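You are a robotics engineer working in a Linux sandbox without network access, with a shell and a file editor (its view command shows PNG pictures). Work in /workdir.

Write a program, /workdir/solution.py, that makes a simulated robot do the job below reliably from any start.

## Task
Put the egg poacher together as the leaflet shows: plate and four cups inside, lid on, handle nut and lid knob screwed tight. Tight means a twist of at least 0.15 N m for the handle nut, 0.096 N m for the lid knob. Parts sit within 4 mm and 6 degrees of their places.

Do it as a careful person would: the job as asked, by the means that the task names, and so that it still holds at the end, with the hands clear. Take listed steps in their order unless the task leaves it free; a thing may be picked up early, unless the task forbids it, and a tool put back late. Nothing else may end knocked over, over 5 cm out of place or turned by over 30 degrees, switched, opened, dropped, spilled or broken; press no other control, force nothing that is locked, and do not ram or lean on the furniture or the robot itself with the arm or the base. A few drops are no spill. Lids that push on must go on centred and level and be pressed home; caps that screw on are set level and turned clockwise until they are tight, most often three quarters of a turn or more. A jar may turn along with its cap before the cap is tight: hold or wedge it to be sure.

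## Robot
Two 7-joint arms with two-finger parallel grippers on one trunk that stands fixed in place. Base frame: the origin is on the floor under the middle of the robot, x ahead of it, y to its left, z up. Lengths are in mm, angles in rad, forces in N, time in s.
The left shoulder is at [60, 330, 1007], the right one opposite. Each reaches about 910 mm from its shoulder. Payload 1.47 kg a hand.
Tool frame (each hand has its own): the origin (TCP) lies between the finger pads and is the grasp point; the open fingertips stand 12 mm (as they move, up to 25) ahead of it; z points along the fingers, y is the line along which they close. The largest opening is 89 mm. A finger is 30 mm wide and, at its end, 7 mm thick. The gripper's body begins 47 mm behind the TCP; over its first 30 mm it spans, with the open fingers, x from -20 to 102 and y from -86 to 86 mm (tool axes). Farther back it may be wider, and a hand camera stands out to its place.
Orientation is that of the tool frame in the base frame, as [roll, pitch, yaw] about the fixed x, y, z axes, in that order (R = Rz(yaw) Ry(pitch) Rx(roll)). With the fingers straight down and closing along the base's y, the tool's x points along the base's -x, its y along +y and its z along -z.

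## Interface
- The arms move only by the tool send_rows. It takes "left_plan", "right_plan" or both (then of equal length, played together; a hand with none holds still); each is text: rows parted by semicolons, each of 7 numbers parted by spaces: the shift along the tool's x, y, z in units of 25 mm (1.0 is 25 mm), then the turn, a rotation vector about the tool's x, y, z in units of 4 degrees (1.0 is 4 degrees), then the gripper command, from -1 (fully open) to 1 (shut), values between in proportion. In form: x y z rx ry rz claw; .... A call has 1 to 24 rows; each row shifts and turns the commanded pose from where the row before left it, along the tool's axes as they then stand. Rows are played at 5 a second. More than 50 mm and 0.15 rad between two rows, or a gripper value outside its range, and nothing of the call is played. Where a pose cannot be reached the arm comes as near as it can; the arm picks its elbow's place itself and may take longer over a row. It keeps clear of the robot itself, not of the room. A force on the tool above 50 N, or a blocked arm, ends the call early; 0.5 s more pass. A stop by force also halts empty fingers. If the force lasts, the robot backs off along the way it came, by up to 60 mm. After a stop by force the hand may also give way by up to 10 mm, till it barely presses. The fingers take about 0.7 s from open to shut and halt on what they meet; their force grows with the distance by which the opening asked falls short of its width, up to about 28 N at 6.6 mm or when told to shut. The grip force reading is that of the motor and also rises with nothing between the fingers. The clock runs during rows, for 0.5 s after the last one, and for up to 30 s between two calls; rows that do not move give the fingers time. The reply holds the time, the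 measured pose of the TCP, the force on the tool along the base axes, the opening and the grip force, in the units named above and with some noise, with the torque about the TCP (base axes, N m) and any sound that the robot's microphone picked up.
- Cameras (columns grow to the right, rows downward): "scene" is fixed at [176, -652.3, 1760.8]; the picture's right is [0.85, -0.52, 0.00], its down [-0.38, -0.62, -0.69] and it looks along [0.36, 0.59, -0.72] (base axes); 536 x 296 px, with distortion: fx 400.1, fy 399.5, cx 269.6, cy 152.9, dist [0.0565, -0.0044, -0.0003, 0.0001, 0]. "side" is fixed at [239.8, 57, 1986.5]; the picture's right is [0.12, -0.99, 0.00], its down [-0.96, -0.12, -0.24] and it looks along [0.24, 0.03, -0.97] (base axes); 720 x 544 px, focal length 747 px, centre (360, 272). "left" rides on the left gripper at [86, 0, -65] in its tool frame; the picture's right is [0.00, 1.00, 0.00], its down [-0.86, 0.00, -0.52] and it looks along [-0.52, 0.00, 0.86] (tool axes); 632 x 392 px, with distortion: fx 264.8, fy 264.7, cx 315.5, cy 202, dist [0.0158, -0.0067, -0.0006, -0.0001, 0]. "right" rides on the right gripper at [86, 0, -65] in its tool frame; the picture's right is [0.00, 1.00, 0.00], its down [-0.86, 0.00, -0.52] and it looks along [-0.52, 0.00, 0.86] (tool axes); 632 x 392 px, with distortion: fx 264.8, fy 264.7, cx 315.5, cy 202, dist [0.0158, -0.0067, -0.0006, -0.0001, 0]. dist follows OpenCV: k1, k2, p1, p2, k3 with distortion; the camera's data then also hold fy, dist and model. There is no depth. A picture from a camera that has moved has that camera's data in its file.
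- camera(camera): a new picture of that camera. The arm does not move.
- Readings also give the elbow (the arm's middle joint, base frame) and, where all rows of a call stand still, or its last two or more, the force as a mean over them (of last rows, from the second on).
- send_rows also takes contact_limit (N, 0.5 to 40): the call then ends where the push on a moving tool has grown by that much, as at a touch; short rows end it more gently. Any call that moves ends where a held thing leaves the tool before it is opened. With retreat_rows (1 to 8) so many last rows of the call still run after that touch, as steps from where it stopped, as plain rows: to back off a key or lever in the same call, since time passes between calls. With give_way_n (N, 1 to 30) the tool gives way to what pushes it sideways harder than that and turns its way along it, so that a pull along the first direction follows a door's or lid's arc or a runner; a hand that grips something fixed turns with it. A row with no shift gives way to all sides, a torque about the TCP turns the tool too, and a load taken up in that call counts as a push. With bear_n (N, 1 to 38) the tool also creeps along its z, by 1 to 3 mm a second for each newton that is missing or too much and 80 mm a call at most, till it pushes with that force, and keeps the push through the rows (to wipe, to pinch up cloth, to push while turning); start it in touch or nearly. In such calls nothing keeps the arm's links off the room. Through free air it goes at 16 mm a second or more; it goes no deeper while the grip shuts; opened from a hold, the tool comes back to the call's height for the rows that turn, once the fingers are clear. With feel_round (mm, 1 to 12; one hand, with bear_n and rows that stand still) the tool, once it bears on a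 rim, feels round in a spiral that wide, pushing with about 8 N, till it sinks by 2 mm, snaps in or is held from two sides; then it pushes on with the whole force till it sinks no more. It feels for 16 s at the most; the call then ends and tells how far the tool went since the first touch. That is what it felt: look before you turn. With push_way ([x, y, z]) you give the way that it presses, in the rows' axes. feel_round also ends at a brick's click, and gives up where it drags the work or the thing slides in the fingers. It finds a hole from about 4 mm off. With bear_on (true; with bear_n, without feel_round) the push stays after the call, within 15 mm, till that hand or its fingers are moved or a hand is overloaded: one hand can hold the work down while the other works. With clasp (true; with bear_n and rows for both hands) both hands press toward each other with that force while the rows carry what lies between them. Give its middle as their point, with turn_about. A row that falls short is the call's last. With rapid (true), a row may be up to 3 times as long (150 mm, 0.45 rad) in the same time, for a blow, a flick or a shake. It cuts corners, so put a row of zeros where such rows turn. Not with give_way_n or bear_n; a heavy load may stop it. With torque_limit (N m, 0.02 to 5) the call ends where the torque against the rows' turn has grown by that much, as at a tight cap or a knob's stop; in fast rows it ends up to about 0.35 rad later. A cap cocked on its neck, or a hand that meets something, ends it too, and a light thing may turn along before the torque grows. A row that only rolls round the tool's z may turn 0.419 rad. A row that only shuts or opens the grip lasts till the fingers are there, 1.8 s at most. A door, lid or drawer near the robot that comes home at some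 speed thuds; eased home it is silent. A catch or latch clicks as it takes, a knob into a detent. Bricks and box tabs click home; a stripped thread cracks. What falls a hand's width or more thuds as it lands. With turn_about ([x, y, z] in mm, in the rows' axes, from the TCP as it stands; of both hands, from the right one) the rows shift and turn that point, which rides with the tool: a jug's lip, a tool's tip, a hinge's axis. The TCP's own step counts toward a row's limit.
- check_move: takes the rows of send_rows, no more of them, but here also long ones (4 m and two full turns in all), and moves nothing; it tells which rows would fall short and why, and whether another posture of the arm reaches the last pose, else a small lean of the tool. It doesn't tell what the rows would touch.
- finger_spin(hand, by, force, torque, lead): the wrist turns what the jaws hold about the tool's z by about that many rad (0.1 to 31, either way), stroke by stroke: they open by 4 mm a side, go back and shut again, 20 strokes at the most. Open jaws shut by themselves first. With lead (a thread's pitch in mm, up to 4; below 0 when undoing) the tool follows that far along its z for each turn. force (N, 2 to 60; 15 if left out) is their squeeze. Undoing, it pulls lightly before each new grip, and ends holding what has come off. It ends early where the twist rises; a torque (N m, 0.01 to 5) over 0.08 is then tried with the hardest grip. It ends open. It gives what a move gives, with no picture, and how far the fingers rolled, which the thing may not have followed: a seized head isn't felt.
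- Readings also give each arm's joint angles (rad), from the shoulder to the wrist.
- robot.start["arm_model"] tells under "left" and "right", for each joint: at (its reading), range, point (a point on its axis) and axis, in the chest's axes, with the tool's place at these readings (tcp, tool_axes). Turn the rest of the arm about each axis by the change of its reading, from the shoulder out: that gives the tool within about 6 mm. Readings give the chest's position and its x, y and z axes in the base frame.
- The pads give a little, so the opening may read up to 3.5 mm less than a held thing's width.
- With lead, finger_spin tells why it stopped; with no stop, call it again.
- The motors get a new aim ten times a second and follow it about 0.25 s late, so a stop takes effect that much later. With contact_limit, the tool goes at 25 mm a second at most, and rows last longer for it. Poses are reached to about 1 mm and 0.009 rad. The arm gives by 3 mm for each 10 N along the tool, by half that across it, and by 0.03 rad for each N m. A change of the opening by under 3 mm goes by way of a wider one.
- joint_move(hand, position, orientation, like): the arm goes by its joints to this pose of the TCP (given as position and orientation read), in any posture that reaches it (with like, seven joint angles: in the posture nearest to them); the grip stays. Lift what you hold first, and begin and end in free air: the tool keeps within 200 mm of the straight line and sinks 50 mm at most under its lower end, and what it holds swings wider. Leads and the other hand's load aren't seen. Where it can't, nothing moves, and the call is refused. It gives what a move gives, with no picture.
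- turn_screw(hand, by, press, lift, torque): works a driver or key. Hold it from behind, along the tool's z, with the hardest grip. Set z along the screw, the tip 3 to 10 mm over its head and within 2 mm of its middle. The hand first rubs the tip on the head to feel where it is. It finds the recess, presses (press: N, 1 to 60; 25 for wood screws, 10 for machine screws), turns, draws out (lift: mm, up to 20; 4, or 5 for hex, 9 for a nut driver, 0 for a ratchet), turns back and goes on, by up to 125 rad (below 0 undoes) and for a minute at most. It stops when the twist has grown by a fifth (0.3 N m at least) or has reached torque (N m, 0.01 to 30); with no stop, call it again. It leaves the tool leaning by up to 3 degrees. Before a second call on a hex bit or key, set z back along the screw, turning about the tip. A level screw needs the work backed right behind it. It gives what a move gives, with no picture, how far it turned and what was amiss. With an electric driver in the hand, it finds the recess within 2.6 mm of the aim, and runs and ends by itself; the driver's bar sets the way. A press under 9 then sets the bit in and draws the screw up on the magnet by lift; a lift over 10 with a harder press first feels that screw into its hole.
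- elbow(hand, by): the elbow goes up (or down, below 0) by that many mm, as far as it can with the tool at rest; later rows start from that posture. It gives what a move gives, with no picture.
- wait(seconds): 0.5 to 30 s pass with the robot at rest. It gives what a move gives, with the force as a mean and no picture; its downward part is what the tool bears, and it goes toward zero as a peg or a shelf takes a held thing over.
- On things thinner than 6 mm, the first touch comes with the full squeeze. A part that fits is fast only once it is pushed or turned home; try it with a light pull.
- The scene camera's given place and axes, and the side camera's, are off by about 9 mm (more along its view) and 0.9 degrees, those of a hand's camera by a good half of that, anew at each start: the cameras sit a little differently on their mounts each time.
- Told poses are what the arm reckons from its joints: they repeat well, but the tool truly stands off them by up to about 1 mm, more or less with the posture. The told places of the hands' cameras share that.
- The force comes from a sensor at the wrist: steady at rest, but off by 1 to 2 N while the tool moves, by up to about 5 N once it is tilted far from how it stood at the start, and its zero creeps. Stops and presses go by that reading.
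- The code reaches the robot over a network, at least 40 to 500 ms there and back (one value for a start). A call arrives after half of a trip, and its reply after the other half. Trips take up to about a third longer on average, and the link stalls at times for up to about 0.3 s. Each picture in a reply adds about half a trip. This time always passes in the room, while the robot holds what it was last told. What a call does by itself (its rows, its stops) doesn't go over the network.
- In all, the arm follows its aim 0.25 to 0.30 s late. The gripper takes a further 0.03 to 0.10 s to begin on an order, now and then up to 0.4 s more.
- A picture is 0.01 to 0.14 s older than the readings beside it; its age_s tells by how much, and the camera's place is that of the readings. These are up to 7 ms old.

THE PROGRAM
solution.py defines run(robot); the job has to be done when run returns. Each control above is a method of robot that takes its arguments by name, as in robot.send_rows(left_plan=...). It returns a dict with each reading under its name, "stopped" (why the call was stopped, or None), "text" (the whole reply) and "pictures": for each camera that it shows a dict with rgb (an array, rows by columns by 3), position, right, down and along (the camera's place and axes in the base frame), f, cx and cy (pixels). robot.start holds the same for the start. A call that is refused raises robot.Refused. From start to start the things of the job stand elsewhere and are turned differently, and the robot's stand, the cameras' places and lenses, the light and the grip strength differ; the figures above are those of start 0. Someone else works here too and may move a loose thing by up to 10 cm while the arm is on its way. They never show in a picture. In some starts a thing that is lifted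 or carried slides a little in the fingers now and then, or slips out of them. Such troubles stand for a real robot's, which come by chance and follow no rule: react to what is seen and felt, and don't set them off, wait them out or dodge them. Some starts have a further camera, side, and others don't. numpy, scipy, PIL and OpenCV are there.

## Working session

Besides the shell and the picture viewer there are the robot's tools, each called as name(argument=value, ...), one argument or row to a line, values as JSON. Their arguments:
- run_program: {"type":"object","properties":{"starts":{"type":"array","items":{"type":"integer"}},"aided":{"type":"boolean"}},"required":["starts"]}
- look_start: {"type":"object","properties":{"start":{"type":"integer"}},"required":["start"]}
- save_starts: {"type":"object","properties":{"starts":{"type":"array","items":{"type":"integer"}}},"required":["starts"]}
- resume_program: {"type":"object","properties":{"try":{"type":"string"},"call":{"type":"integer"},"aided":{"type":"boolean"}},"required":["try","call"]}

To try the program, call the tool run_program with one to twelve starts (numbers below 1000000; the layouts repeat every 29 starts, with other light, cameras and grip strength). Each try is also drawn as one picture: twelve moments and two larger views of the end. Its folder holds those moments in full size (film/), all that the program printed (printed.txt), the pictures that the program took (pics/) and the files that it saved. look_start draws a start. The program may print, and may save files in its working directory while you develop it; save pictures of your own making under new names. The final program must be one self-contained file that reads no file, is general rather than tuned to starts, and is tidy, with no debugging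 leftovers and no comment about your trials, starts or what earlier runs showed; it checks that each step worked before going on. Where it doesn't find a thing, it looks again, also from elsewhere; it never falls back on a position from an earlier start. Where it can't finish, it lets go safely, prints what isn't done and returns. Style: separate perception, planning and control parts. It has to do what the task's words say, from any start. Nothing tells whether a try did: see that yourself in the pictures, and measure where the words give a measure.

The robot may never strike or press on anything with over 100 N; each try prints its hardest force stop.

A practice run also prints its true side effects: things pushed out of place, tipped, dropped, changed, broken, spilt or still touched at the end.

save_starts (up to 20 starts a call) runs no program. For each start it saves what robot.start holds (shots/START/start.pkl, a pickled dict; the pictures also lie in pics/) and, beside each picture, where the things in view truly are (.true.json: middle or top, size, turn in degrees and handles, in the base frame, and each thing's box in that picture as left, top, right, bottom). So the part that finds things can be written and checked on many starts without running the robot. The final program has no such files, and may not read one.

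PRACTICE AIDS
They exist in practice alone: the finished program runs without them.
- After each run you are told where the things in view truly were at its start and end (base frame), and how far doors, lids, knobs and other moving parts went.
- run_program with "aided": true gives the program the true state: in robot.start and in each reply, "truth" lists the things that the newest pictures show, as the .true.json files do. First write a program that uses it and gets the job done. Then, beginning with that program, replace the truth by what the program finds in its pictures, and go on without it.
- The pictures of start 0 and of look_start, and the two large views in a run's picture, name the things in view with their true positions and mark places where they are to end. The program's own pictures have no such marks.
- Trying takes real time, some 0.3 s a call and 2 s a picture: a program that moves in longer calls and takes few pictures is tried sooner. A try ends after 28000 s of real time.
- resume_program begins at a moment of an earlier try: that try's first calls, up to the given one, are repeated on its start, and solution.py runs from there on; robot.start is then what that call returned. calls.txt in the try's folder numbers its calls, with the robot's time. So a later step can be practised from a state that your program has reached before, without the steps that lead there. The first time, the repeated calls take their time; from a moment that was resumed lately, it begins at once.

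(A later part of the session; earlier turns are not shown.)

```bash
cd /workdir; ls; ls dev dev/parts dev/exp; wc -l dev/parts/*
```

```text
dev
pics
runs
shots
solution.py
start0
dev:
build.py
cal0.pkl
cal5.pkl
cam.py
cases.pkl
cases.py
common.py
ed.py
edge0.py
exp
eyes.pkl
eyes2.pkl
fit_cup.pkl
fit_handle.pkl
fit_knob.pkl
fit_lid.pkl
fit_nut.pkl
fit_pan.pkl
fit_plate.pkl
handle_fits.pkl
layouts.py
lib.py
mont.py
parts
parts_old
scenes
t_cal.py
t_check.py
t_col.py
t_det.py
t_eye.py
t_eye2.py
t_fing.py
t_hand.py
t_handle.py
t_leaf.py
t_ov.py
t_perch.py
t_perch2.py
t_plan.py
t_refind.py
t_rz.py
t_shape.py
t_small.py
t_survey.py

dev/exp:
e1.py
e10.py
e11.py
e12.py
e2.py
e3.py
e4.py
e5.py
e6.py
e7.py
e8.py
e9.py
trace.py
util.py

dev/parts:
00_head.py
04_solids.py
05_models.py
06_hand.py
07_steps.py
10_view.py
11_fit.py
12_find.py
15_scene.py
16_track.py
20_kin.py
22_grips.py
24_plan.py
30_control.py
32_look.py
34_skills.py
40_job.py
   123 dev/parts/00_head.py
   154 dev/parts/04_solids.py
    61 dev/parts/05_models.py
    43 dev/parts/06_hand.py
    54 dev/parts/07_steps.py
   205 dev/parts/10_view.py
   112 dev/parts/11_fit.py
   182 dev/parts/12_find.py
   135 dev/parts/15_scene.py
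    85 dev/parts/16_track.py
    79 dev/parts/20_kin.py
    92 dev/parts/22_grips.py
   230 dev/parts/24_plan.py
   121 dev/parts/30_control.py
   167 dev/parts/32_look.py
   137 dev/parts/34_skills.py
   184 dev/parts/40_job.py
  2164 total
```

```bash
cd /workdir/dev; cat parts/40_job.py
```

```text
# ======================================================================================
# The job
# ======================================================================================

class Job:
    """Follows the leaflet, checking each step and trying it again if need be."""

    ATTEMPTS = 12

    def __init__(self, robot):
        link = Link(robot)
        self.arms = [Arm(link, side) for side in SIDES]
        self.scene = survey(self.arms)
        self.mover = Mover(self.scene, self.arms)
        self.lookout = Lookout(self.scene, self.arms, self.mover)
        self.hands = Hands(self.scene, self.mover, self.lookout)
        self.done = set()

    def assemble(self):
        self._persist(self._prepare)
        for step in STEPS:
            self._persist(self._fit_all, step)

    def _persist(self, action, *arguments):
        for attempts_left in reversed(range(self.ATTEMPTS)):
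            try:
                self.empty_hands()
                for arm in sorted(self.arms, key=lambda arm: arm.at_home):
                    if arm.tangled:
                        self.mover.untangle(arm)
                return action(*arguments)
            except Trouble as trouble:
                self.lookout.assembly_seen_by = None
                for arm in self.arms:
                    if not arm.at_home:
                        arm.back_off()
                if not attempts_left:
                    raise
                print(f"Trying again: {trouble}.")

    def empty_hands(self):
        for arm in self.arms:
            for thing in self.scene.riders(arm):
                self._put_down(arm, thing)

    def _planner(self, thing, step=None):
        return TransferPlanner(self.scene, self.arms, thing, step)

    def _prepare(self):
        """Draws the pan within reach, and clears the place under its handle."""
        pan = self.scene.the(PAN)
        stud = pan.pose @ (PAN_STUD + 70 * Z)
        self.lookout.measure_assembly(nearest_arm(self.arms, stud), stud)
        self._draw_pan_near()
        for thing in self.scene.without(pan, self.scene.the(HANDLE)).things:
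            if cKDTree(handle_place(self.scene)[:, :2]).query(thing.points[:, :2])[0].min() < 10:
                self.lookout.locate(thing)
                self._park(thing)

    def _draw_pan_near(self):
        pan = self.scene.the(PAN)
        plan = screwing_strain(self.arms, pan.pose) > 1.2 and self._planner(pan).sliding()
        if plan:
            self.hands.slide(pan, plan)
            self.lookout.measure_assembly(arm_by_the_stud(self.arms, pan.pose), pan.pose @ (PAN_STUD + 70 * Z))

    def _put_down(self, arm, thing, step=None):
        goal = self._planner(thing, step).putting_down(arm, arm.grip)
        if goal is None:
            raise Trouble(f"there is no place to put the {thing.part.name} down")
        self.hands.put_down(arm, thing, goal)

    def _park(self, thing, step=None):
        """Stands a thing upright on a free spot, by way of the other hand if it lies too far over."""
        planner = self._planner(thing, step)
        plan = planner.parking()
        if plan:
            self.hands.pick(thing, plan)
            self.hands.put_down(plan.arm, thing, plan.goal)
            return
        plans = planner.handover()
        if plans is None:
            raise Trouble(f"no way was found to take the {thing.part.name}")
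        self.hands.hand_over(thing, *plans)
        self._put_down(plans[1].arm, thing, step)

    def _fit_all(self, step):
        while waiting := [thing for thing in self.scene.all(step.part) if thing not in self.done]:
            host = self.scene.the(step.host)
            self._fit(min(waiting, key=lambda thing: level_distance(thing.middle, host.middle)), host, step)

    def _fit(self, thing, host, step):
        if thing.host is not host:
            self._draw_pan_near()
            self.lookout.locate(thing)
            if step.accepts(host.pose.inverse() @ thing.pose):
                thing.attach(host)
        if thing.host is not host:
            arm = self._put_on(thing, host, step)
        elif step.thread:
            arm = self._screw_again(thing, step)
        else:
            arm = nearest_arm(self.arms, thing.middle)
        self._check(arm, thing, step)
        self.done.add(thing)

    def _plan_fitting(self, thing, step):
        """Finds a way to fit the thing, parking it first where that makes it easier."""
        for most_cost in (4, DEAD_END, DEAD_END):
            plan = self._planner(thing, step).fitting()
            if plan and plan.cost < most_cost:
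                return plan
            self._park(thing, step)
            self.lookout.locate(thing)
        raise Trouble(f"no way was found to fit the {thing.part.name}")

    def _put_on(self, thing, host, step):
        plan = self._plan_fitting(thing, step)
        if self.lookout.assembly_seen_by is not plan.arm:
            seat = host.pose.inverse() @ plan.goal
            self.lookout.measure_assembly(plan.arm, plan.goal.p)
            plan.goal = host.pose @ seat
        self.hands.pick(thing, plan)
        self.hands.seat(thing, plan, step)
        self.hands.release(plan.arm, thing, Pose(thing.pose.p, plan.goal.R).at_height(plan.goal.p[2] + step.thread), host)
        if step.thread:
            self._screw(thing, plan, step)
        plan.arm.back_off()
        return plan.arm

    def _screw(self, thing, plan, step):
        helper = next(arm for arm in self.arms if arm is not plan.arm)
        hold = step.steadied and self._planner(thing.host).holding(helper, thing.pose.p)
        with self.hands.holding(thing.host, hold) if hold else contextlib.nullcontext():
            self.hands.screw(thing, plan, step)

    def _screw_again(self, thing, step):
        self._check(nearest_arm(self.arms, thing.middle), thing, step, step.thread)
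        plan = self._planner(thing, step).fitting()
        if plan is None:
            raise Trouble(f"the {thing.part.name} is out of reach")
        self.hands.approach(thing, plan)
        self._screw(thing, plan, step)
        plan.arm.back_off()
        return plan.arm

    def _check(self, arm, thing, step, may_stand_off=0.0):
        """Looks whether the thing and its like sit on their seats; any that does not counts as loose again."""
        thing.local = step.nearest_seat(thing.local).shifted(may_stand_off / 2 * Z)
        views = self.lookout.measure_assembly(arm, thing.pose.p)
        for other in [thing] + [other for other in self.scene.all(thing.part) if other in self.done]:
            fit = track(views, self.scene, other, (1.5, 1.5, 1.5 + step.thread / 3, 3, 3, 3), other.pose)
            if other is thing or fit.count > 200:
                other.pose = fit.pose
                if not (convincing(fit) and step.accepts(other.local)):
                    other.attach(None)
                    self.done.discard(other)
                    raise Trouble(f"the {thing.part.name} does not sit right")
        if step.thread and step.misfit(thing.local)[1] > 2 + may_stand_off:
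            raise Trouble(f"the {thing.part.name} is not screwed down")

    def stand_clear(self):
        """Puts down what is still held, and takes the hands back to where they began."""
        for arm in self.arms:
            with contextlib.suppress(Trouble):
                self.empty_hands()
                self.mover.go_home(arm)
        for arm in self.arms:
            with contextlib.suppress(Trouble):
                self.mover.travel(arm, arm.first_pose, alone=False)


def run(robot):
    try:
        job = Job(robot)
    except Trouble as trouble:
        print(f"Nothing was fitted: {trouble}.")
        return
    try:
        job.assemble()
    except Trouble as trouble:
        undone = [thing.part.name for step in STEPS for thing in job.scene.all(step.part) if thing not in job.done]
        print(f"Not fitted: {', '.join(undone)}; {trouble}.")
    job.stand_clear()
```

```bash
cd /workdir/dev; cat parts/00_head.py parts/05_models.py parts/06_hand.py parts/07_steps.py
```

```text
"""Assembles the egg poacher as its leaflet shows, with two arms and their hand cameras."""
import contextlib
import copy
import itertools
from dataclasses import dataclass
from functools import cache, cached_property

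import cv2
import numpy as np
from scipy.spatial import cKDTree
from scipy.spatial.transform import Rotation

# ======================================================================================
# Geometry (mm and rad, base frame unless stated)
# ======================================================================================

X, Y, Z = np.eye(3)
DEG = np.pi / 180
SIDES = ("left", "right")


def norm(v):
    return np.linalg.norm(v, axis=-1)


def unit(v):
    v = np.asarray(v, float)
    return v / np.maximum(norm(v), 1e-12)[..., None]


def wrap(angle, period=2 * np.pi):
    return (angle + period / 2) % period - period / 2


def azimuth(v):
    return np.arctan2(v[..., 1], v[..., 0])


def towards(angle):
    """Level unit vector(s) with that azimuth."""
    return np.stack([np.cos(angle), np.sin(angle), np.zeros_like(angle, float)], -1)


def level_distance(a, b):
    return norm((a - b)[..., :2])


def full_circle(count):
    return np.arange(count) * 2 * np.pi / count


def rotation(vector):
    return cv2.Rodrigues(np.asarray(vector, float))[0]


def rotvec(matrix):
    return Rotation.from_matrix(matrix).as_rotvec()


def swing(a, b):
    """Rotation vector of the shortest turn from direction a to direction b."""
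    axis = np.cross(a, b)
    if norm(axis) < 1e-9 and a @ b < 0:
        return unit(np.cross(a, X if abs(a[0]) < 0.9 else Y)) * np.pi
    return unit(axis) * np.arctan2(norm(axis), a @ b)


class Pose:
    """A rigid frame: origin p and axes in the columns of R."""

    def __init__(self, p=(0, 0, 0), R=np.eye(3)):
        self.p, self.R = np.array(p, float), np.array(R, float)

    @classmethod
    def upright(cls, p, yaw=0.0):
        return cls(p, rotation(Z * yaw))

    def __matmul__(self, other):
        if isinstance(other, Pose):
            return Pose(self.p + self.R @ other.p, self.R @ other.R)
        return self.p + np.asarray(other, float) @ self.R.T

    def inverse(self):
        return Pose(-self.p @ self.R, self.R.T)

    def shifted(self, shift):
        return Pose(self.p + shift, self.R)

    def at_height(self, z):
        return Pose([self.p[0], self.p[1], z], self.R)

    def turned(self, vector, about=None):
        about = self.p if about is None else about
        turn = rotation(vector)
        return Pose(about + turn @ (self.p - about), turn @ self.R)

    def backed(self, distance):
        return self @ Pose(-distance * Z)

    def angle_to(self, other):
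        return norm(rotvec(self.R.T @ other.R))

    matrix = property(lambda self: np.block([[self.R, self.p[:, None]], [np.zeros(3), 1]]))
    x = property(lambda self: self.R[:, 0])
    y = property(lambda self: self.R[:, 1])
    z = property(lambda self: self.R[:, 2])
    yaw = property(lambda self: azimuth(self.x))
    tilt = property(lambda self: np.arccos(np.clip(self.R[2, 2], -1, 1)))


def tool_axes(heading, lean=(0, 0, 0)):
    """Fingers down with the camera on the side of `heading`, then leant by a rotation vector."""
    return rotation(lean) @ rotation(Z * heading) @ np.diag([1.0, -1.0, -1.0])


def heading_and_lean(axes):
    lean = swing(-Z, axes[:, 2])
    return azimuth(rotation(-lean) @ axes[:, 0]), lean


def lean_towards(direction, angle):
    """The lean that makes the fingers point that much along a level direction."""
    return unit(np.cross(-Z, direction)) * angle
def warmth(rgb):
    """Above 0.2 on wood, below 0 on the blue board."""
    return (rgb[..., 0] - rgb[..., 2]) / (rgb[..., 0] + rgb[..., 2] + 10)


def tint(rgb):
    """About zero on both the counter and the board, above zero on yellow, below it on red-brown."""
    unclipped = np.clip((252 - rgb[..., 0]) / 12, 0, 1)
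    return unclipped * (np.log(rgb + 6) @ np.float32([-1.7, 2.7, -1.0]))


def yellowness(rgb):
    return np.clip(tint(rgb) / 0.6, 0, 1)


def brownness(rgb):
    return np.clip(1 - abs(tint(rgb) + 0.4) / 0.4, 0, 1)


def blackness(rgb):
    return np.clip(1 - abs(warmth(rgb)) / 0.4, 0, 1) * np.clip(1.3 - rgb.mean(-1) / 130, 0, 1)


USUAL_BOARD_HEIGHT, BOARD_THICKNESS, BOARD_BEVEL = 750.0, 10.0, 1.6
COUNTER_FRONT = 250.0
BOARD_HALF = np.array([150.0, 420.0])
BOARD_RIBS = [Shape(2, block((-114, -76), 5, (0, 12)).moved(Pose(y * Y))) for y in (-215, -345)]
LEAFLET = Shape(8, block((0, 300), 210, (-2, 0)).moved(Pose(R=rotation(-60 * DEG * Y))))

PAN_STUD, THREAD_PITCH = 128 * X, 1.0
PLATE_HOLES = [Pose.upright(49 * towards(angle), angle) for angle in full_circle(4) + 45 * DEG]

PAN = Part("pan", 3,
           Round((0, 0), (83, 0), (83, 46), (90, 46), (90.4, 75), (86.2, 75), (86.2, 49.5), (80, 49.5), (80, 4), (0, 4)),
           block((90, 141), 11.2, (58, 62)), block((122, 134), 6, (62, 74.6)),
           Round((0, 74.6), (3, 74.6), (3, 92), (0, 92), frame=Pose(PAN_STUD)),
           outline=75, tilts=[(0, 1)], holds=[Hold((0, 87.6, 68), 5.6, 8)])
HANDLE = Part("handle", 2,
              Round((0, 38), (8.3, 38), (11.7, 46), (11.7, 160), (7.8, 168), (0, 168),
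                    frame=Pose(R=rotation(90 * DEG * Y))),
              Square((8, -7.5), (12.9, -7.5), (12.9, 7.5), (6.45, 7.5), (6.15, -5.5)), block((12.9, 38), 7.8, (-4.2, 4.2)),
              outline=0, tilts=[(0, 2)], colour=brownness, axis=X, telltale=36,
              holds=[Hold((0, 0, 0), 26, 6, sides=(0, 180)), Hold((95, 0, 0), 23.4, 8, for_fitting=False),
                     Hold((135, 0, 0), 23.4, 8, for_fitting=False)])
NUT = Part("handle nut", 1.5, Round((2.75, 0), (7.5, 0), (7.5, 5), (11.2, 6), (11.2, 14.8), (2.75, 14.8)),
           outline=13, tilts=[(0, 1), (58, 20), (180, 1)], colour=yellowness,
           holds=[Hold((0, 0, 10.5), 22.4, 5.5), Hold((0, 0, 2), 15, 2.5, for_fitting=False)])
PLATE = Part("plate", 3.5, Round((0, 0), (85, 0), (85, 2), (6.8, 2), (6.4, 22.5), (0, 22.5)),
             *[Hole(25.7, hole.p + 2 * Z) for hole in PLATE_HOLES],
             outline=2, tilts=[(0, 1), (4.5, 8)], period=np.pi / 2, telltale=78, holds=[Hold((0, 0, 14), 14, 9)])
CUP = Part("cup", 2.5, Round((0, 0), (17.5, 0), (23.5, 25.5), (29.5, 25.5), (29.5, 28.4), (22.2, 28.4), (15.5, 2), (0, 2)),
           block((24.3, 27.5), 8.5, (28.4, 46)),
           outline=26, tilts=[(0, 1), (20, 12), (69, 30), (162, 12)], colour=yellowness,
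           holds=[Hold((0, 0, 27), 57.6, 4, squeeze=6), Hold((0, 0, 8), 39, 5, for_fitting=False),
                  Hold((23, 0, 44.6), 17, 6, sides=(0,), cost=4), Hold((-23, 0, 44.6), 17, 6, sides=(180,), cost=4)])
LID = Part("lid", 3, Round((0, 0), (83, 0), (83, 7), (90.6, 7), (90.6, 9.7), (82.1, 9.9), (81, 8), (80, 10.3), (11, 25), (10.6, 39.3),
                           (3, 39.3), (3, 52), (0, 52)),
           outline=9, tilts=[(0, 1), (4.5, 8)], telltale=22, holds=[Hold((0, 0, 34), 22, 6)])
KNOB = Part("lid knob", 2, Round((0, 12), (3.2, 12), (3.2, 0), (11, 0), (11, 14), (18.9, 17), (18.9, 25.5), (10, 29.3), (0, 30)),
            outline=23, tilts=[(0, 1), (65, 24), (180, 1)], colour=blackness,
            holds=[Hold((0, 0, 21.5), 37.4, 7.5), Hold((0, 0, 5), 22, 5, for_fitting=False)])
CAMERA_ON_TOOL = Pose((86, 0, -65), rotation(-31.14 * DEG * Y) @ rotation(90 * DEG * Z))
FINGER_OFFSET = np.array([0, 0.4, 0])
OPEN_FINGER_EDGES = np.array([[(-14.8, 44.45, 5), (-14.8, 44.45, -16)], [(10, 44.45, 11), (-10, 44.45, 11)],
                              [(16, 51.05, 7), (16, 51.05, -3)], [(14, 50, 11.7), (14, 47, 11.7)]])


def tip_reach(opening):
    """How far the fingertips stand ahead of the TCP; they swing on 55 mm links."""
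    return np.sqrt(55.0 ** 2 - (opening / 2 - 8.1) ** 2) - 29.5


def finger_outlines(opening):
    """Corner points (tool frame) of convex pieces that cover the fingers in a hand camera's picture."""
    tip, pieces = tip_reach(opening), []
    for sign in (1, -1):
        for stations in (((0, 0, 8), (34, 0, 13)), ((32, -1, 13), (38, -4, 25), (60, -22, 30))):
            pieces.append(np.array([(x, sign * (opening / 2 + y), tip - back)
                                    for back, *span in stations for y in span for x in (-16, 16)]))
    return pieces


@cache
def hand_boxes(width, opening):
    """Boxes (tool frame) round all that the hand sweeps as it comes in at that opening and shuts to that width."""
    tip, half = tip_reach(width), opening / 2
    fingers = [[(-15, width / 2, -50), (15, half + 7, tip)], [(-17, width / 2, -50), (17, half + 16, tip - 8)]]
    mirrored = [[(low[0], -high[1], low[2]), (high[0], -low[1], high[2])] for low, high in fingers]
    behind = [[(back, -wide, end), (front, wide, start)] for back, front, wide, start, end in (
        (-17, 17, half + 28, tip - 43, -80), (-10, 10, half + 42, tip - 54, -90), (-10, 10, 54 + 0.72 * half, tip - 61, -100),
        (-26, 36, 53, -46, -150), (-59, 0, 20, -77, -120), (36, 110, 15, -62, -125), (-42, 42, 52, -100, -280))]
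    return np.array(fingers + mirrored + behind, float)


def box_points(boxes, per_edge=2):
    """A lattice of points through each box; just the corners by default."""
    shares = np.indices((per_edge,) * 3).reshape(3, -1).T / (per_edge - 1)
    return (boxes[:, :1] + shares * (boxes[:, 1:] - boxes[:, :1])).reshape(-1, 3)


def any_within(points, boxes, margin):
    low, high = boxes[:, 0] - margin, boxes[:, 1] + margin
    points = points[((points > low.min(0)) & (points < high.max(0))).all(1)]
    return any(((points > a) & (points < b)).all(1).any() for a, b in zip(low, high))
@dataclass(frozen=True)
class Step:
    """A step of the leaflet: a part goes straight down onto one of the seats on its host.

    It may first touch `entry` above the seat, and is on its way in once it is within `slack` of
    it; `push` is the most force that this takes. A part with a `thread` is then screwed down
    by that length and tightened with the `twist` (N m). Its host is kept from turning along
    by a `press` (N) on the part, or is `steadied` by the other hand.
    """

    part: Part
    host: Part
    seats: tuple
    entry: float
    slack: float
    push: float
    thread: float = 0.0
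    twist: float = 0.0
    press: float = 0.0
    steadied: bool = False

    hover = property(lambda self: self.entry + 10)

    def free_seats(self, scene):
        host = scene.the(self.host)
        taken = [thing.local.p for thing in scene.all(self.part) if thing.host is host]
        return [host.pose @ seat for seat in self.seats if all(norm(seat.p - place) > 20 for place in taken)]

    def nearest_seat(self, local):
        return min(self.seats, key=lambda seat: level_distance(local.p, seat.p) + 10 * local.angle_to(seat))

    def misfit(self, local):
        """How far a pose in the host's frame is beside and above the nearest seat, and turned from it."""
        seat = self.nearest_seat(local)
        return level_distance(local.p, seat.p), local.p[2] - seat.p[2], local.angle_to(seat) if self.part.features else local.tilt

    def accepts(self, local):
        """Whether a part with that pose in the host's frame is on a seat, or on the thread above it."""
        aside, above, turn = self.misfit(local)
        leeway = 2.2 if self.thread or self.part is HANDLE else 1
        return aside < 3 * leeway and abs(above) < 3.5 + self.thread and turn < 4.5 * DEG * leeway


def seats_round(point, count):
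    return tuple(Pose.upright(point, yaw) for yaw in full_circle(count))


HANDLE_STEP = Step(HANDLE, PAN, (Pose(PAN_STUD + 69.5 * Z),), entry=30, slack=4, push=6)
STEPS = [HANDLE_STEP,
         Step(NUT, PAN, seats_round(PAN_STUD + 77.5 * Z, 12), entry=14.5, slack=10, push=3, thread=6.5, twist=0.18, steadied=True),
         Step(PLATE, PAN, seats_round(49.5 * Z, 4), entry=26, slack=4, push=4),
         Step(CUP, PLATE, tuple(hole.shifted(-23 * Z) for hole in PLATE_HOLES), entry=25, slack=9, push=3),
         Step(LID, PAN, seats_round(68 * Z, 12), entry=8, slack=3.5, push=6),
         Step(KNOB, LID, seats_round(40 * Z, 12), entry=12, slack=7.5, push=3, thread=3, twist=0.135, press=13)]
```

```bash
cd /workdir/dev; cat parts/22_grips.py parts/24_plan.py
```

```text
HOVER = 50.0
DEAD_END = 20.0


@dataclass(frozen=True)
class Grip:
    """The tool's pose in a part's frame as it pinches one of its holds, and the centre of the pinch."""

    pose: Pose
    hold: Hold
    centre: tuple


class Grips:
    """All the ways to pinch a part: from each side, pitched about the closing line, off centre or shallow."""

    PITCHES = np.r_[-5, 5, np.arange(-170, 181, 10)] * DEG

    def __init__(self, part):
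        self.all, costs, centred = [], [], []
        for hold in part.holds:
            for side, pitch, aside, shallow in itertools.product(hold.sides, self.PITCHES, (0, -8, 8), (0, 1)):
                frame = Pose(R=rotation(side * DEG * part.axis)) @ Pose(hold.centre, rotation(Y * pitch) @ tool_axes(0))
                tip = hold.depth * (0.4 if shallow else 1)
                tool = frame @ Pose(aside * X + (tip - tip_reach(hold.width)) * Z - FINGER_OFFSET)
                self.all.append(Grip(tool, hold, tuple(frame.p)))
                costs.append(hold.cost + 1.0 * bool(aside) + 2.0 * shallow)
                centred.append(not aside)
        self.matrices = np.array([grip.pose.matrix for grip in self.all])
        self.tilts = np.arccos(np.clip(-self.matrices[:, 2, 2], -1, 1))
        self.costs = np.array(costs)
        self.for_fitting = np.array([grip.hold.for_fitting for grip in self.all])
        self.coaxial = np.array(centred) & (self.tilts < DEG)


grips_of = cache(Grips)


@cache
def fouls_part(part, grip):
    """Whether the hand would meet the part elsewhere than with its pads."""
    return any_within(grip.pose.inverse() @ part.surface, hand_boxes(grip.hold.width + 1, grip.hold.width + 6), -0.8)


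class Site:
    """A place where an arm is to take or leave a part, among the things that stand near."""

    GAPS = ((20, 0.0), (12, 0.6), (6, 2.0))

    def __init__(self, scene, chain, pose):
        self.scene, self.chain, self.pose = scene, chain, pose
        self._rooms = {}

    @cached_property
    def obstacles(self):
        points = self.scene.points
        distance = level_distance(points, self.pose.p)
        return points[(distance < 450) & (points[:, 2] > self.pose.p[2] - 10 + (distance - 300).clip(0) / 4)]

    def _has_room(self, tool, width, gap):
        boxes = hand_boxes(width, width + gap)
        lattice = tool @ box_points(boxes, 3)
        if (lattice[:, 2] - self.scene.ground(lattice, 3)).min() < 0.9:
            return False
        return not any_within(tool.inverse() @ self.obstacles, boxes - [HOVER * Z, 0 * Z], (gap / 5, gap / 5, 0.9))

    def room(self, grip):
        """The widest gap that the fingers can come in with, and a cost for its narrowness."""
        if grip not in self._rooms:
            tool = self.pose @ grip.pose
            gaps = (entry for entry in self.GAPS if self._has_room(tool, grip.hold.width, entry[0]))
            self._rooms[grip] = next(gaps, (0, np.inf))
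        return self._rooms[grip]

    def in_reach(self, grip):
        tool = self.pose @ grip.pose
        wrist = self.chain.wrist(tool.p, tool.z)
        return (wrist[2] > self.scene.board.p[2] + 85 and norm(self.obstacles - wrist).min(initial=np.inf) > 85
                and self.chain.posture(tool) is not None)


def cheapest(costs, surcharge, patience=600, possible=lambda row: True):
    """The least total and its index, where `surcharge(*index, budget)` is too dear to work out for all of them."""
    best = (np.inf, None)
    for index in zip(*np.unravel_index(np.argsort(costs, axis=None), costs.shape)):
        if costs[index] >= best[0] - 0.05 or not patience:
            break
        if possible(index[0]):
            total, patience = costs[index] + surcharge(*index, best[0] - 0.05 - costs[index]), patience - 1
            if total < best[0]:
                best = (total, index)
    return best
@dataclass
class Transfer:
    """An arm takes a thing by a grip, with the fingers `gap` wider than it, to bring it to a goal."""

    arm: "Arm"
    grip: Grip
    gap: float
    goal: Pose
    cost: float


def best_of(plans):
    return min(filter(None, plans), key=lambda plan: plan.cost, default=None)


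def nearest_arm(arms, point):
    return min(arms, key=lambda arm: level_distance(point, arm.chain.shoulder))


def arm_by_the_stud(arms, pan_pose):
    """The arm that can work on the pan's stud while the other one holds the far rim."""
    return max(arms, key=lambda arm: arm.outward @ pan_pose.x)


def screwing_strain(arms, pan_pose):
    """How awkward it is to stand a hand straight over the worse of the pan's two screws."""
    nut, knob = (Pose(pan_pose @ top, tool_axes(0)).matrix for top in (PAN_STUD + 160 * Z, 200 * Z))
    return max(arm_by_the_stud(arms, pan_pose).chain.strain(nut), min(arm.chain.strain(knob) for arm in arms))


def handle_place(scene):
    """Points of the handle as it will stand out from the pan."""
    return scene.the(PAN).pose @ HANDLE_STEP.seats[0] @ HANDLE.surface


def hand_bulk(chain, tool):
    """Points through the open hand and round the wrist."""
    wrist = chain.wrist(tool.p, tool.z)
    return np.vstack([tool @ box_points(hand_boxes(20, 89), 4), box_points(np.array([[wrist - 60, wrist + 60]]), 3)])


def hands_clash(first, second):
    boxes = [hand_boxes(grip.hold.width, grip.hold.width + 16) for grip in (first, second)]
    between = first.pose.inverse() @ second.pose
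    return (any_within(between @ box_points(boxes[1], 5), boxes[0], 3.5)
            or any_within(between.inverse() @ box_points(boxes[0], 5), boxes[1], 3.5))


class TransferPlanner:
    """Plans how to move one thing on towards the seats of a step, in the scene as it is now."""

    def __init__(self, scene, arms, thing, step=None):
        self.scene, self.arms, self.step = scene.without(thing), arms, step
        self.part, self.pose, self.middle, self.grips = thing.part, thing.pose, thing.middle, grips_of(thing.part)
        self.riders, self.seats = scene.riders(thing), step.free_seats(scene) if step else []
        self.fitters = [arm_by_the_stud(arms, scene.the(PAN).pose)] if step and step.steadied else arms
        self.site = cache(lambda arm, pose, rise=0: Site(self.scene, arm.chain, pose.shifted(rise * Z)))

    def _transfer(self, arm, pose, allowed, goals, goal_costs=0.0, rises=(0, 20)):
        """The best grip, of those allowed, by which the arm gets the thing from that pose to one of the goals."""
        grips, start = self.grips, self.site(arm, pose)
        usable = np.flatnonzero(allowed & (grips.tilts < 65 * DEG))
        taking = (grips.costs + grips.tilts)[usable] + arm.chain.strain(pose.matrix @ grips.matrices[usable])
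        leaving = np.max([[arm.chain.strain(goal.shifted(rise * Z).matrix @ grips.matrices[usable]) for goal in goals]
                          for rise in rises], 0)

        def surcharge(row, column, budget):
            grip, end = grips.all[usable[row]], self.site(arm, goals[column], rises[0])
            if np.isinf(end.room(grip)[1]) or fouls_part(self.part, grip):
                return np.inf
            cost = start.room(grip)[1] + end.room(grip)[1] / 4
            return cost if cost < budget and end.in_reach(grip) and start.in_reach(grip) else np.inf

        cost, index = cheapest(taking[:, None] + leaving.T + goal_costs, surcharge, 600 * len(goals),
                               lambda row: start.room(grips.all[usable[row]])[0])
        if index is None:
            return None
        grip = grips.all[usable[index[0]]]
        return Transfer(arm, grip, start.room(grip)[0], goals[index[1]], cost)

    def fitting(self, pose=None):
        """How to take the thing, from where it lies or from that pose, straight to a seat."""
        allowed = self.grips.for_fitting & (self.grips.coaxial if self.step.twist else self.grips.tilts < 25 * DEG)
        return best_of(self._transfer(arm, pose or self.pose, allowed, self.seats, rises=(self.step.slack / 2, self.step.hover))
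                       for arm in self.fitters)

    def _parking_places(self, arm):
        """For one free spot after another, the handiest first: poses in which the thing stands level there."""
        near, radius = self.seats[0].p if self.seats else self.middle, self.part.box[1, 1]
        taken = cKDTree(np.vstack([self.scene.points, handle_place(self.scene)])[:, :2])
        spots = Grid((320, -520), (740, 520), 20).points().reshape(-1, 3)
        spots[:, 2] = self.scene.ground(spots)
        stretches = [level_distance(spots, user.chain.shoulder) for user in (arm, nearest_arm(self.fitters, near))]
        costs = ((level_distance(spots, self.middle) + level_distance(spots, near)) / 500
                 + np.maximum(70 + radius - taken.query(spots[:, :2])[0], 0) / 30
                 + sum((np.maximum(abs(stretch - 510) - 70, 0) / 60) ** 2 for stretch in stretches))
        costs[self.scene.ground(spots, radius + 20) != self.scene.ground(spots, -radius)] = np.inf

        def has_room(points):
            return (points[:, 0].min() > COUNTER_FRONT and taken.query(points[:, :2])[0].min() > 20
                    and np.ptp([self.scene.ground(points, margin) for margin in (0, 10)]) == 0)

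        while np.isfinite(costs.min()):
            spot = spots[costs.argmin()]
            poses = [Pose.upright(spot, yaw) @ Pose(-self.part.middle * [1, 1, 0] - self.part.box[0, 2] * Z)
                     for yaw in full_circle(12)]
            poses = [pose for pose in poses if has_room(pose @ self.part.surface[::5])]
            costs[level_distance(spots, spot) < (70 if poses else 25)] = np.inf
            if poses:
                yield poses

    def _onward_costs(self, poses):
        """What it would cost to fit the thing from each of these poses, which differ only in their yaw."""
        plans = [self.fitting(pose) for pose in (poses if self.part.features else poses[:1]) if self.step]
        return np.array([plan.cost if plan else DEAD_END for plan in plans] or [0.0])

    def parking(self):
        """How to stand the thing upright on a free spot from which it is then easy to fit."""
        plans = []
        for arm in self.arms:
            for goals in itertools.islice(self._parking_places(arm), 3):
                if self._transfer(arm, self.pose, True, goals):
                    plans.append(self._transfer(arm, self.pose, True, goals, self._onward_costs(goals)))
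                    if plans[-1] and plans[-1].cost < DEAD_END:
                        break
        return best_of(plans)

    def putting_down(self, arm, grip):
        """Where the arm, which holds the thing by that grip, can stand it."""
        for goals in itertools.islice(self._parking_places(arm), 12):
            sites = [self.site(arm, goal) for goal in goals]
            costs = np.array([arm.chain.strain((site.pose @ grip.pose).matrix) + site.room(grip)[1] for site in sites])
            if np.isfinite(costs.min()):
                _, index = cheapest(costs + self._onward_costs(goals), lambda i, _: 0 if sites[i].in_reach(grip) else np.inf)
                if index:
                    return goals[index[0]]
        return None

    def handover(self):
        """Two transfers that meet in the air, after which the second arm holds the thing from its top."""
        grips, giver = self.grips, nearest_arm(self.arms, self.middle)
        taker, start = next(arm for arm in self.arms if arm is not giver), self.site(giver, self.pose)
        taking = grips.costs + giver.chain.strain(self.pose.matrix @ grips.matrices)
        firsts, seconds = np.flatnonzero(np.isfinite(taking)), np.flatnonzero(grips.coaxial & (grips.costs == 0))
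        lever = np.array([norm(grip.hold.centre - self.part.middle) / 100 for grip in grips.all])

        def surcharge(row, column, budget):
            first, second = grips.all[firsts[row]], grips.all[seconds[column]]
            if start.room(first)[1] >= budget or fouls_part(self.part, first) or hands_clash(first, second):
                return np.inf
            return start.room(first)[1] if start.in_reach(first) and self._meeting({giver: first, taker: second}) else np.inf

        cost, index = cheapest((taking + lever)[firsts, None] + lever[seconds], surcharge, 4000,
                               lambda row: start.room(grips.all[firsts[row]])[0])
        if index is None:
            return None
        first, second = grips.all[firsts[index[0]]], grips.all[seconds[index[1]]]
        meeting = self._meeting({giver: first, taker: second})
        return Transfer(giver, first, start.room(first)[0], meeting, cost), Transfer(taker, second, 16, meeting, cost)

    def _meeting(self, grips):
        """A pose of the thing, low in front of the robot, at which both arms can hold it by their grips."""
        left, right = (grips[arm].pose for arm in self.arms)
        across = Pose(R=rotation(swing(unit(left.z - right.z), -Y))) @ Pose(-(left.p + right.p) / 2)
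        skyline, poses = self.scene.skyline(20), []

        def tools(pose, *backs):
            return [(arm.chain, (pose @ grip.pose).backed(back)) for arm, grip in grips.items() for back in backs]

        for x, roll in itertools.product((420, 480, 540), full_circle(12)):
            pose = Pose((x, 0, 0), rotation(Y * roll)) @ across
            bulk = [hand_bulk(*tool) for tool in tools(pose, 0, HOVER)] + [pose @ self.part.surface]
            poses.append(pose.shifted((skyline.shortfall(np.vstack(bulk)) + 45) * Z))
        costs = [pose.p[2] / 30 + sum(chain.strain(tool.matrix, 100 * DEG) for chain, tool in tools(pose, 0)) for pose in poses]

        def surcharge(i, _):
            return 0 if all(chain.posture(tool) is not None for chain, tool in tools(poses[i], 0, 2 * HOVER)) else np.inf

        _, index = cheapest(np.array(costs), surcharge)
        return poses[index[0]] if index else None

    def holding(self, arm, busy_spot):
        """How the arm can hold the thing still, well away from a spot where the other hand works."""
        far = level_distance((self.pose.matrix @ self.grips.matrices)[:, :3, 3], busy_spot) > 195
        return self._transfer(arm, self.pose, far, [self.pose])

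    def sliding(self):
        """How to slide the pan the shortest way to where its screws are well within reach."""
        others = cKDTree(self.scene.without(*self.riders).points[:, :2])
        load = np.vstack([self.pose @ PAN.surface] + [rider.points for rider in self.riders])[::3]
        for shift in sorted(Grid((-200, -200), (200, 200), 10).points().reshape(-1, 3), key=norm)[1:]:
            if screwing_strain(self.arms, self.pose.shifted(shift)) > 0.5:
                continue
            if all(others.query((load + share * shift)[:, :2])[0].min() > 4 for share in (0.5, 1)):
                in_line = abs(self.grips.matrices[:, :3, 1] @ self.pose.R.T @ unit(shift)) > 0.7
                return best_of(self._transfer(arm, self.pose, in_line, [self.pose.shifted(shift)]) for arm in self.arms)
        return None


def viewpoints(scene, arm, target, screen, distance, count):
    """Tool poses from which the hand's camera has the target in sight from unlike directions."""
    skyline, bearing, candidates, chosen = scene.skyline(45), arm.chain.bearing(target), [], []
    for twist, lean, aside in itertools.product(np.arange(-120, 121, 30) * DEG, np.arange(0, 46, 15) * DEG, (0, 0.3)):
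        axes = Pose(R=tool_axes(bearing + twist, lean_towards(towards(bearing), lean)))
        camera = axes @ CAMERA_ON_TOOL
        tool = axes.shifted(target - distance * unit(camera.z - aside * camera.y) - camera.p)
        lift = max(skyline.shortfall(hand_bulk(arm.chain, tool)) + 15, 0)
        tool = tool.shifted(lift * Z)
        eye = tool @ CAMERA_ON_TOOL.p
        hidden = screen.hides(target + 12 * towards(full_circle(6)), eye).mean()
        cost = arm.chain.strain(tool.matrix) / 2 + lift / 40 + aside + 6 * hidden
        if np.isfinite(cost):
            candidates.append((cost, tool, unit(eye - target)))
    while candidates and len(chosen) < count:
        candidates.sort(key=lambda c: c[0] + sum(5 * max(1 - norm(c[2] - other[2]) / 0.8, 0) for other in chosen))
        best = candidates.pop(0)
        if arm.chain.posture(best[1]) is not None:
            chosen.append(best)
    return sorted((tool for _, tool, _ in chosen), key=arm.chain.twist, reverse=bool(arm.chain.twist(arm.aim) > 0))


def route(scene, arm, goal):
    """Waypoints to the goal that keep the hand and its load just above everything on the way."""
    load = scene.riders(arm)
    skyline = scene.without(*[thing for thing in scene.things if isinstance(thing.host, Arm)]).skyline(45)
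    top = -np.inf
    for pose in [arm.aim] + arm.chain.path(arm.aim, goal, 16):
        bulk = [hand_bulk(arm.chain, pose)] + [pose @ thing.local @ thing.part.surface for thing in load]
        top = max(top, pose.p[2] + skyline.shortfall(np.vstack(bulk)) + 14)
    return [arm.chain.drawn_in(pose.at_height(top)) for pose in (arm.aim, goal) if pose.p[2] < top - 3] + [goal]
```

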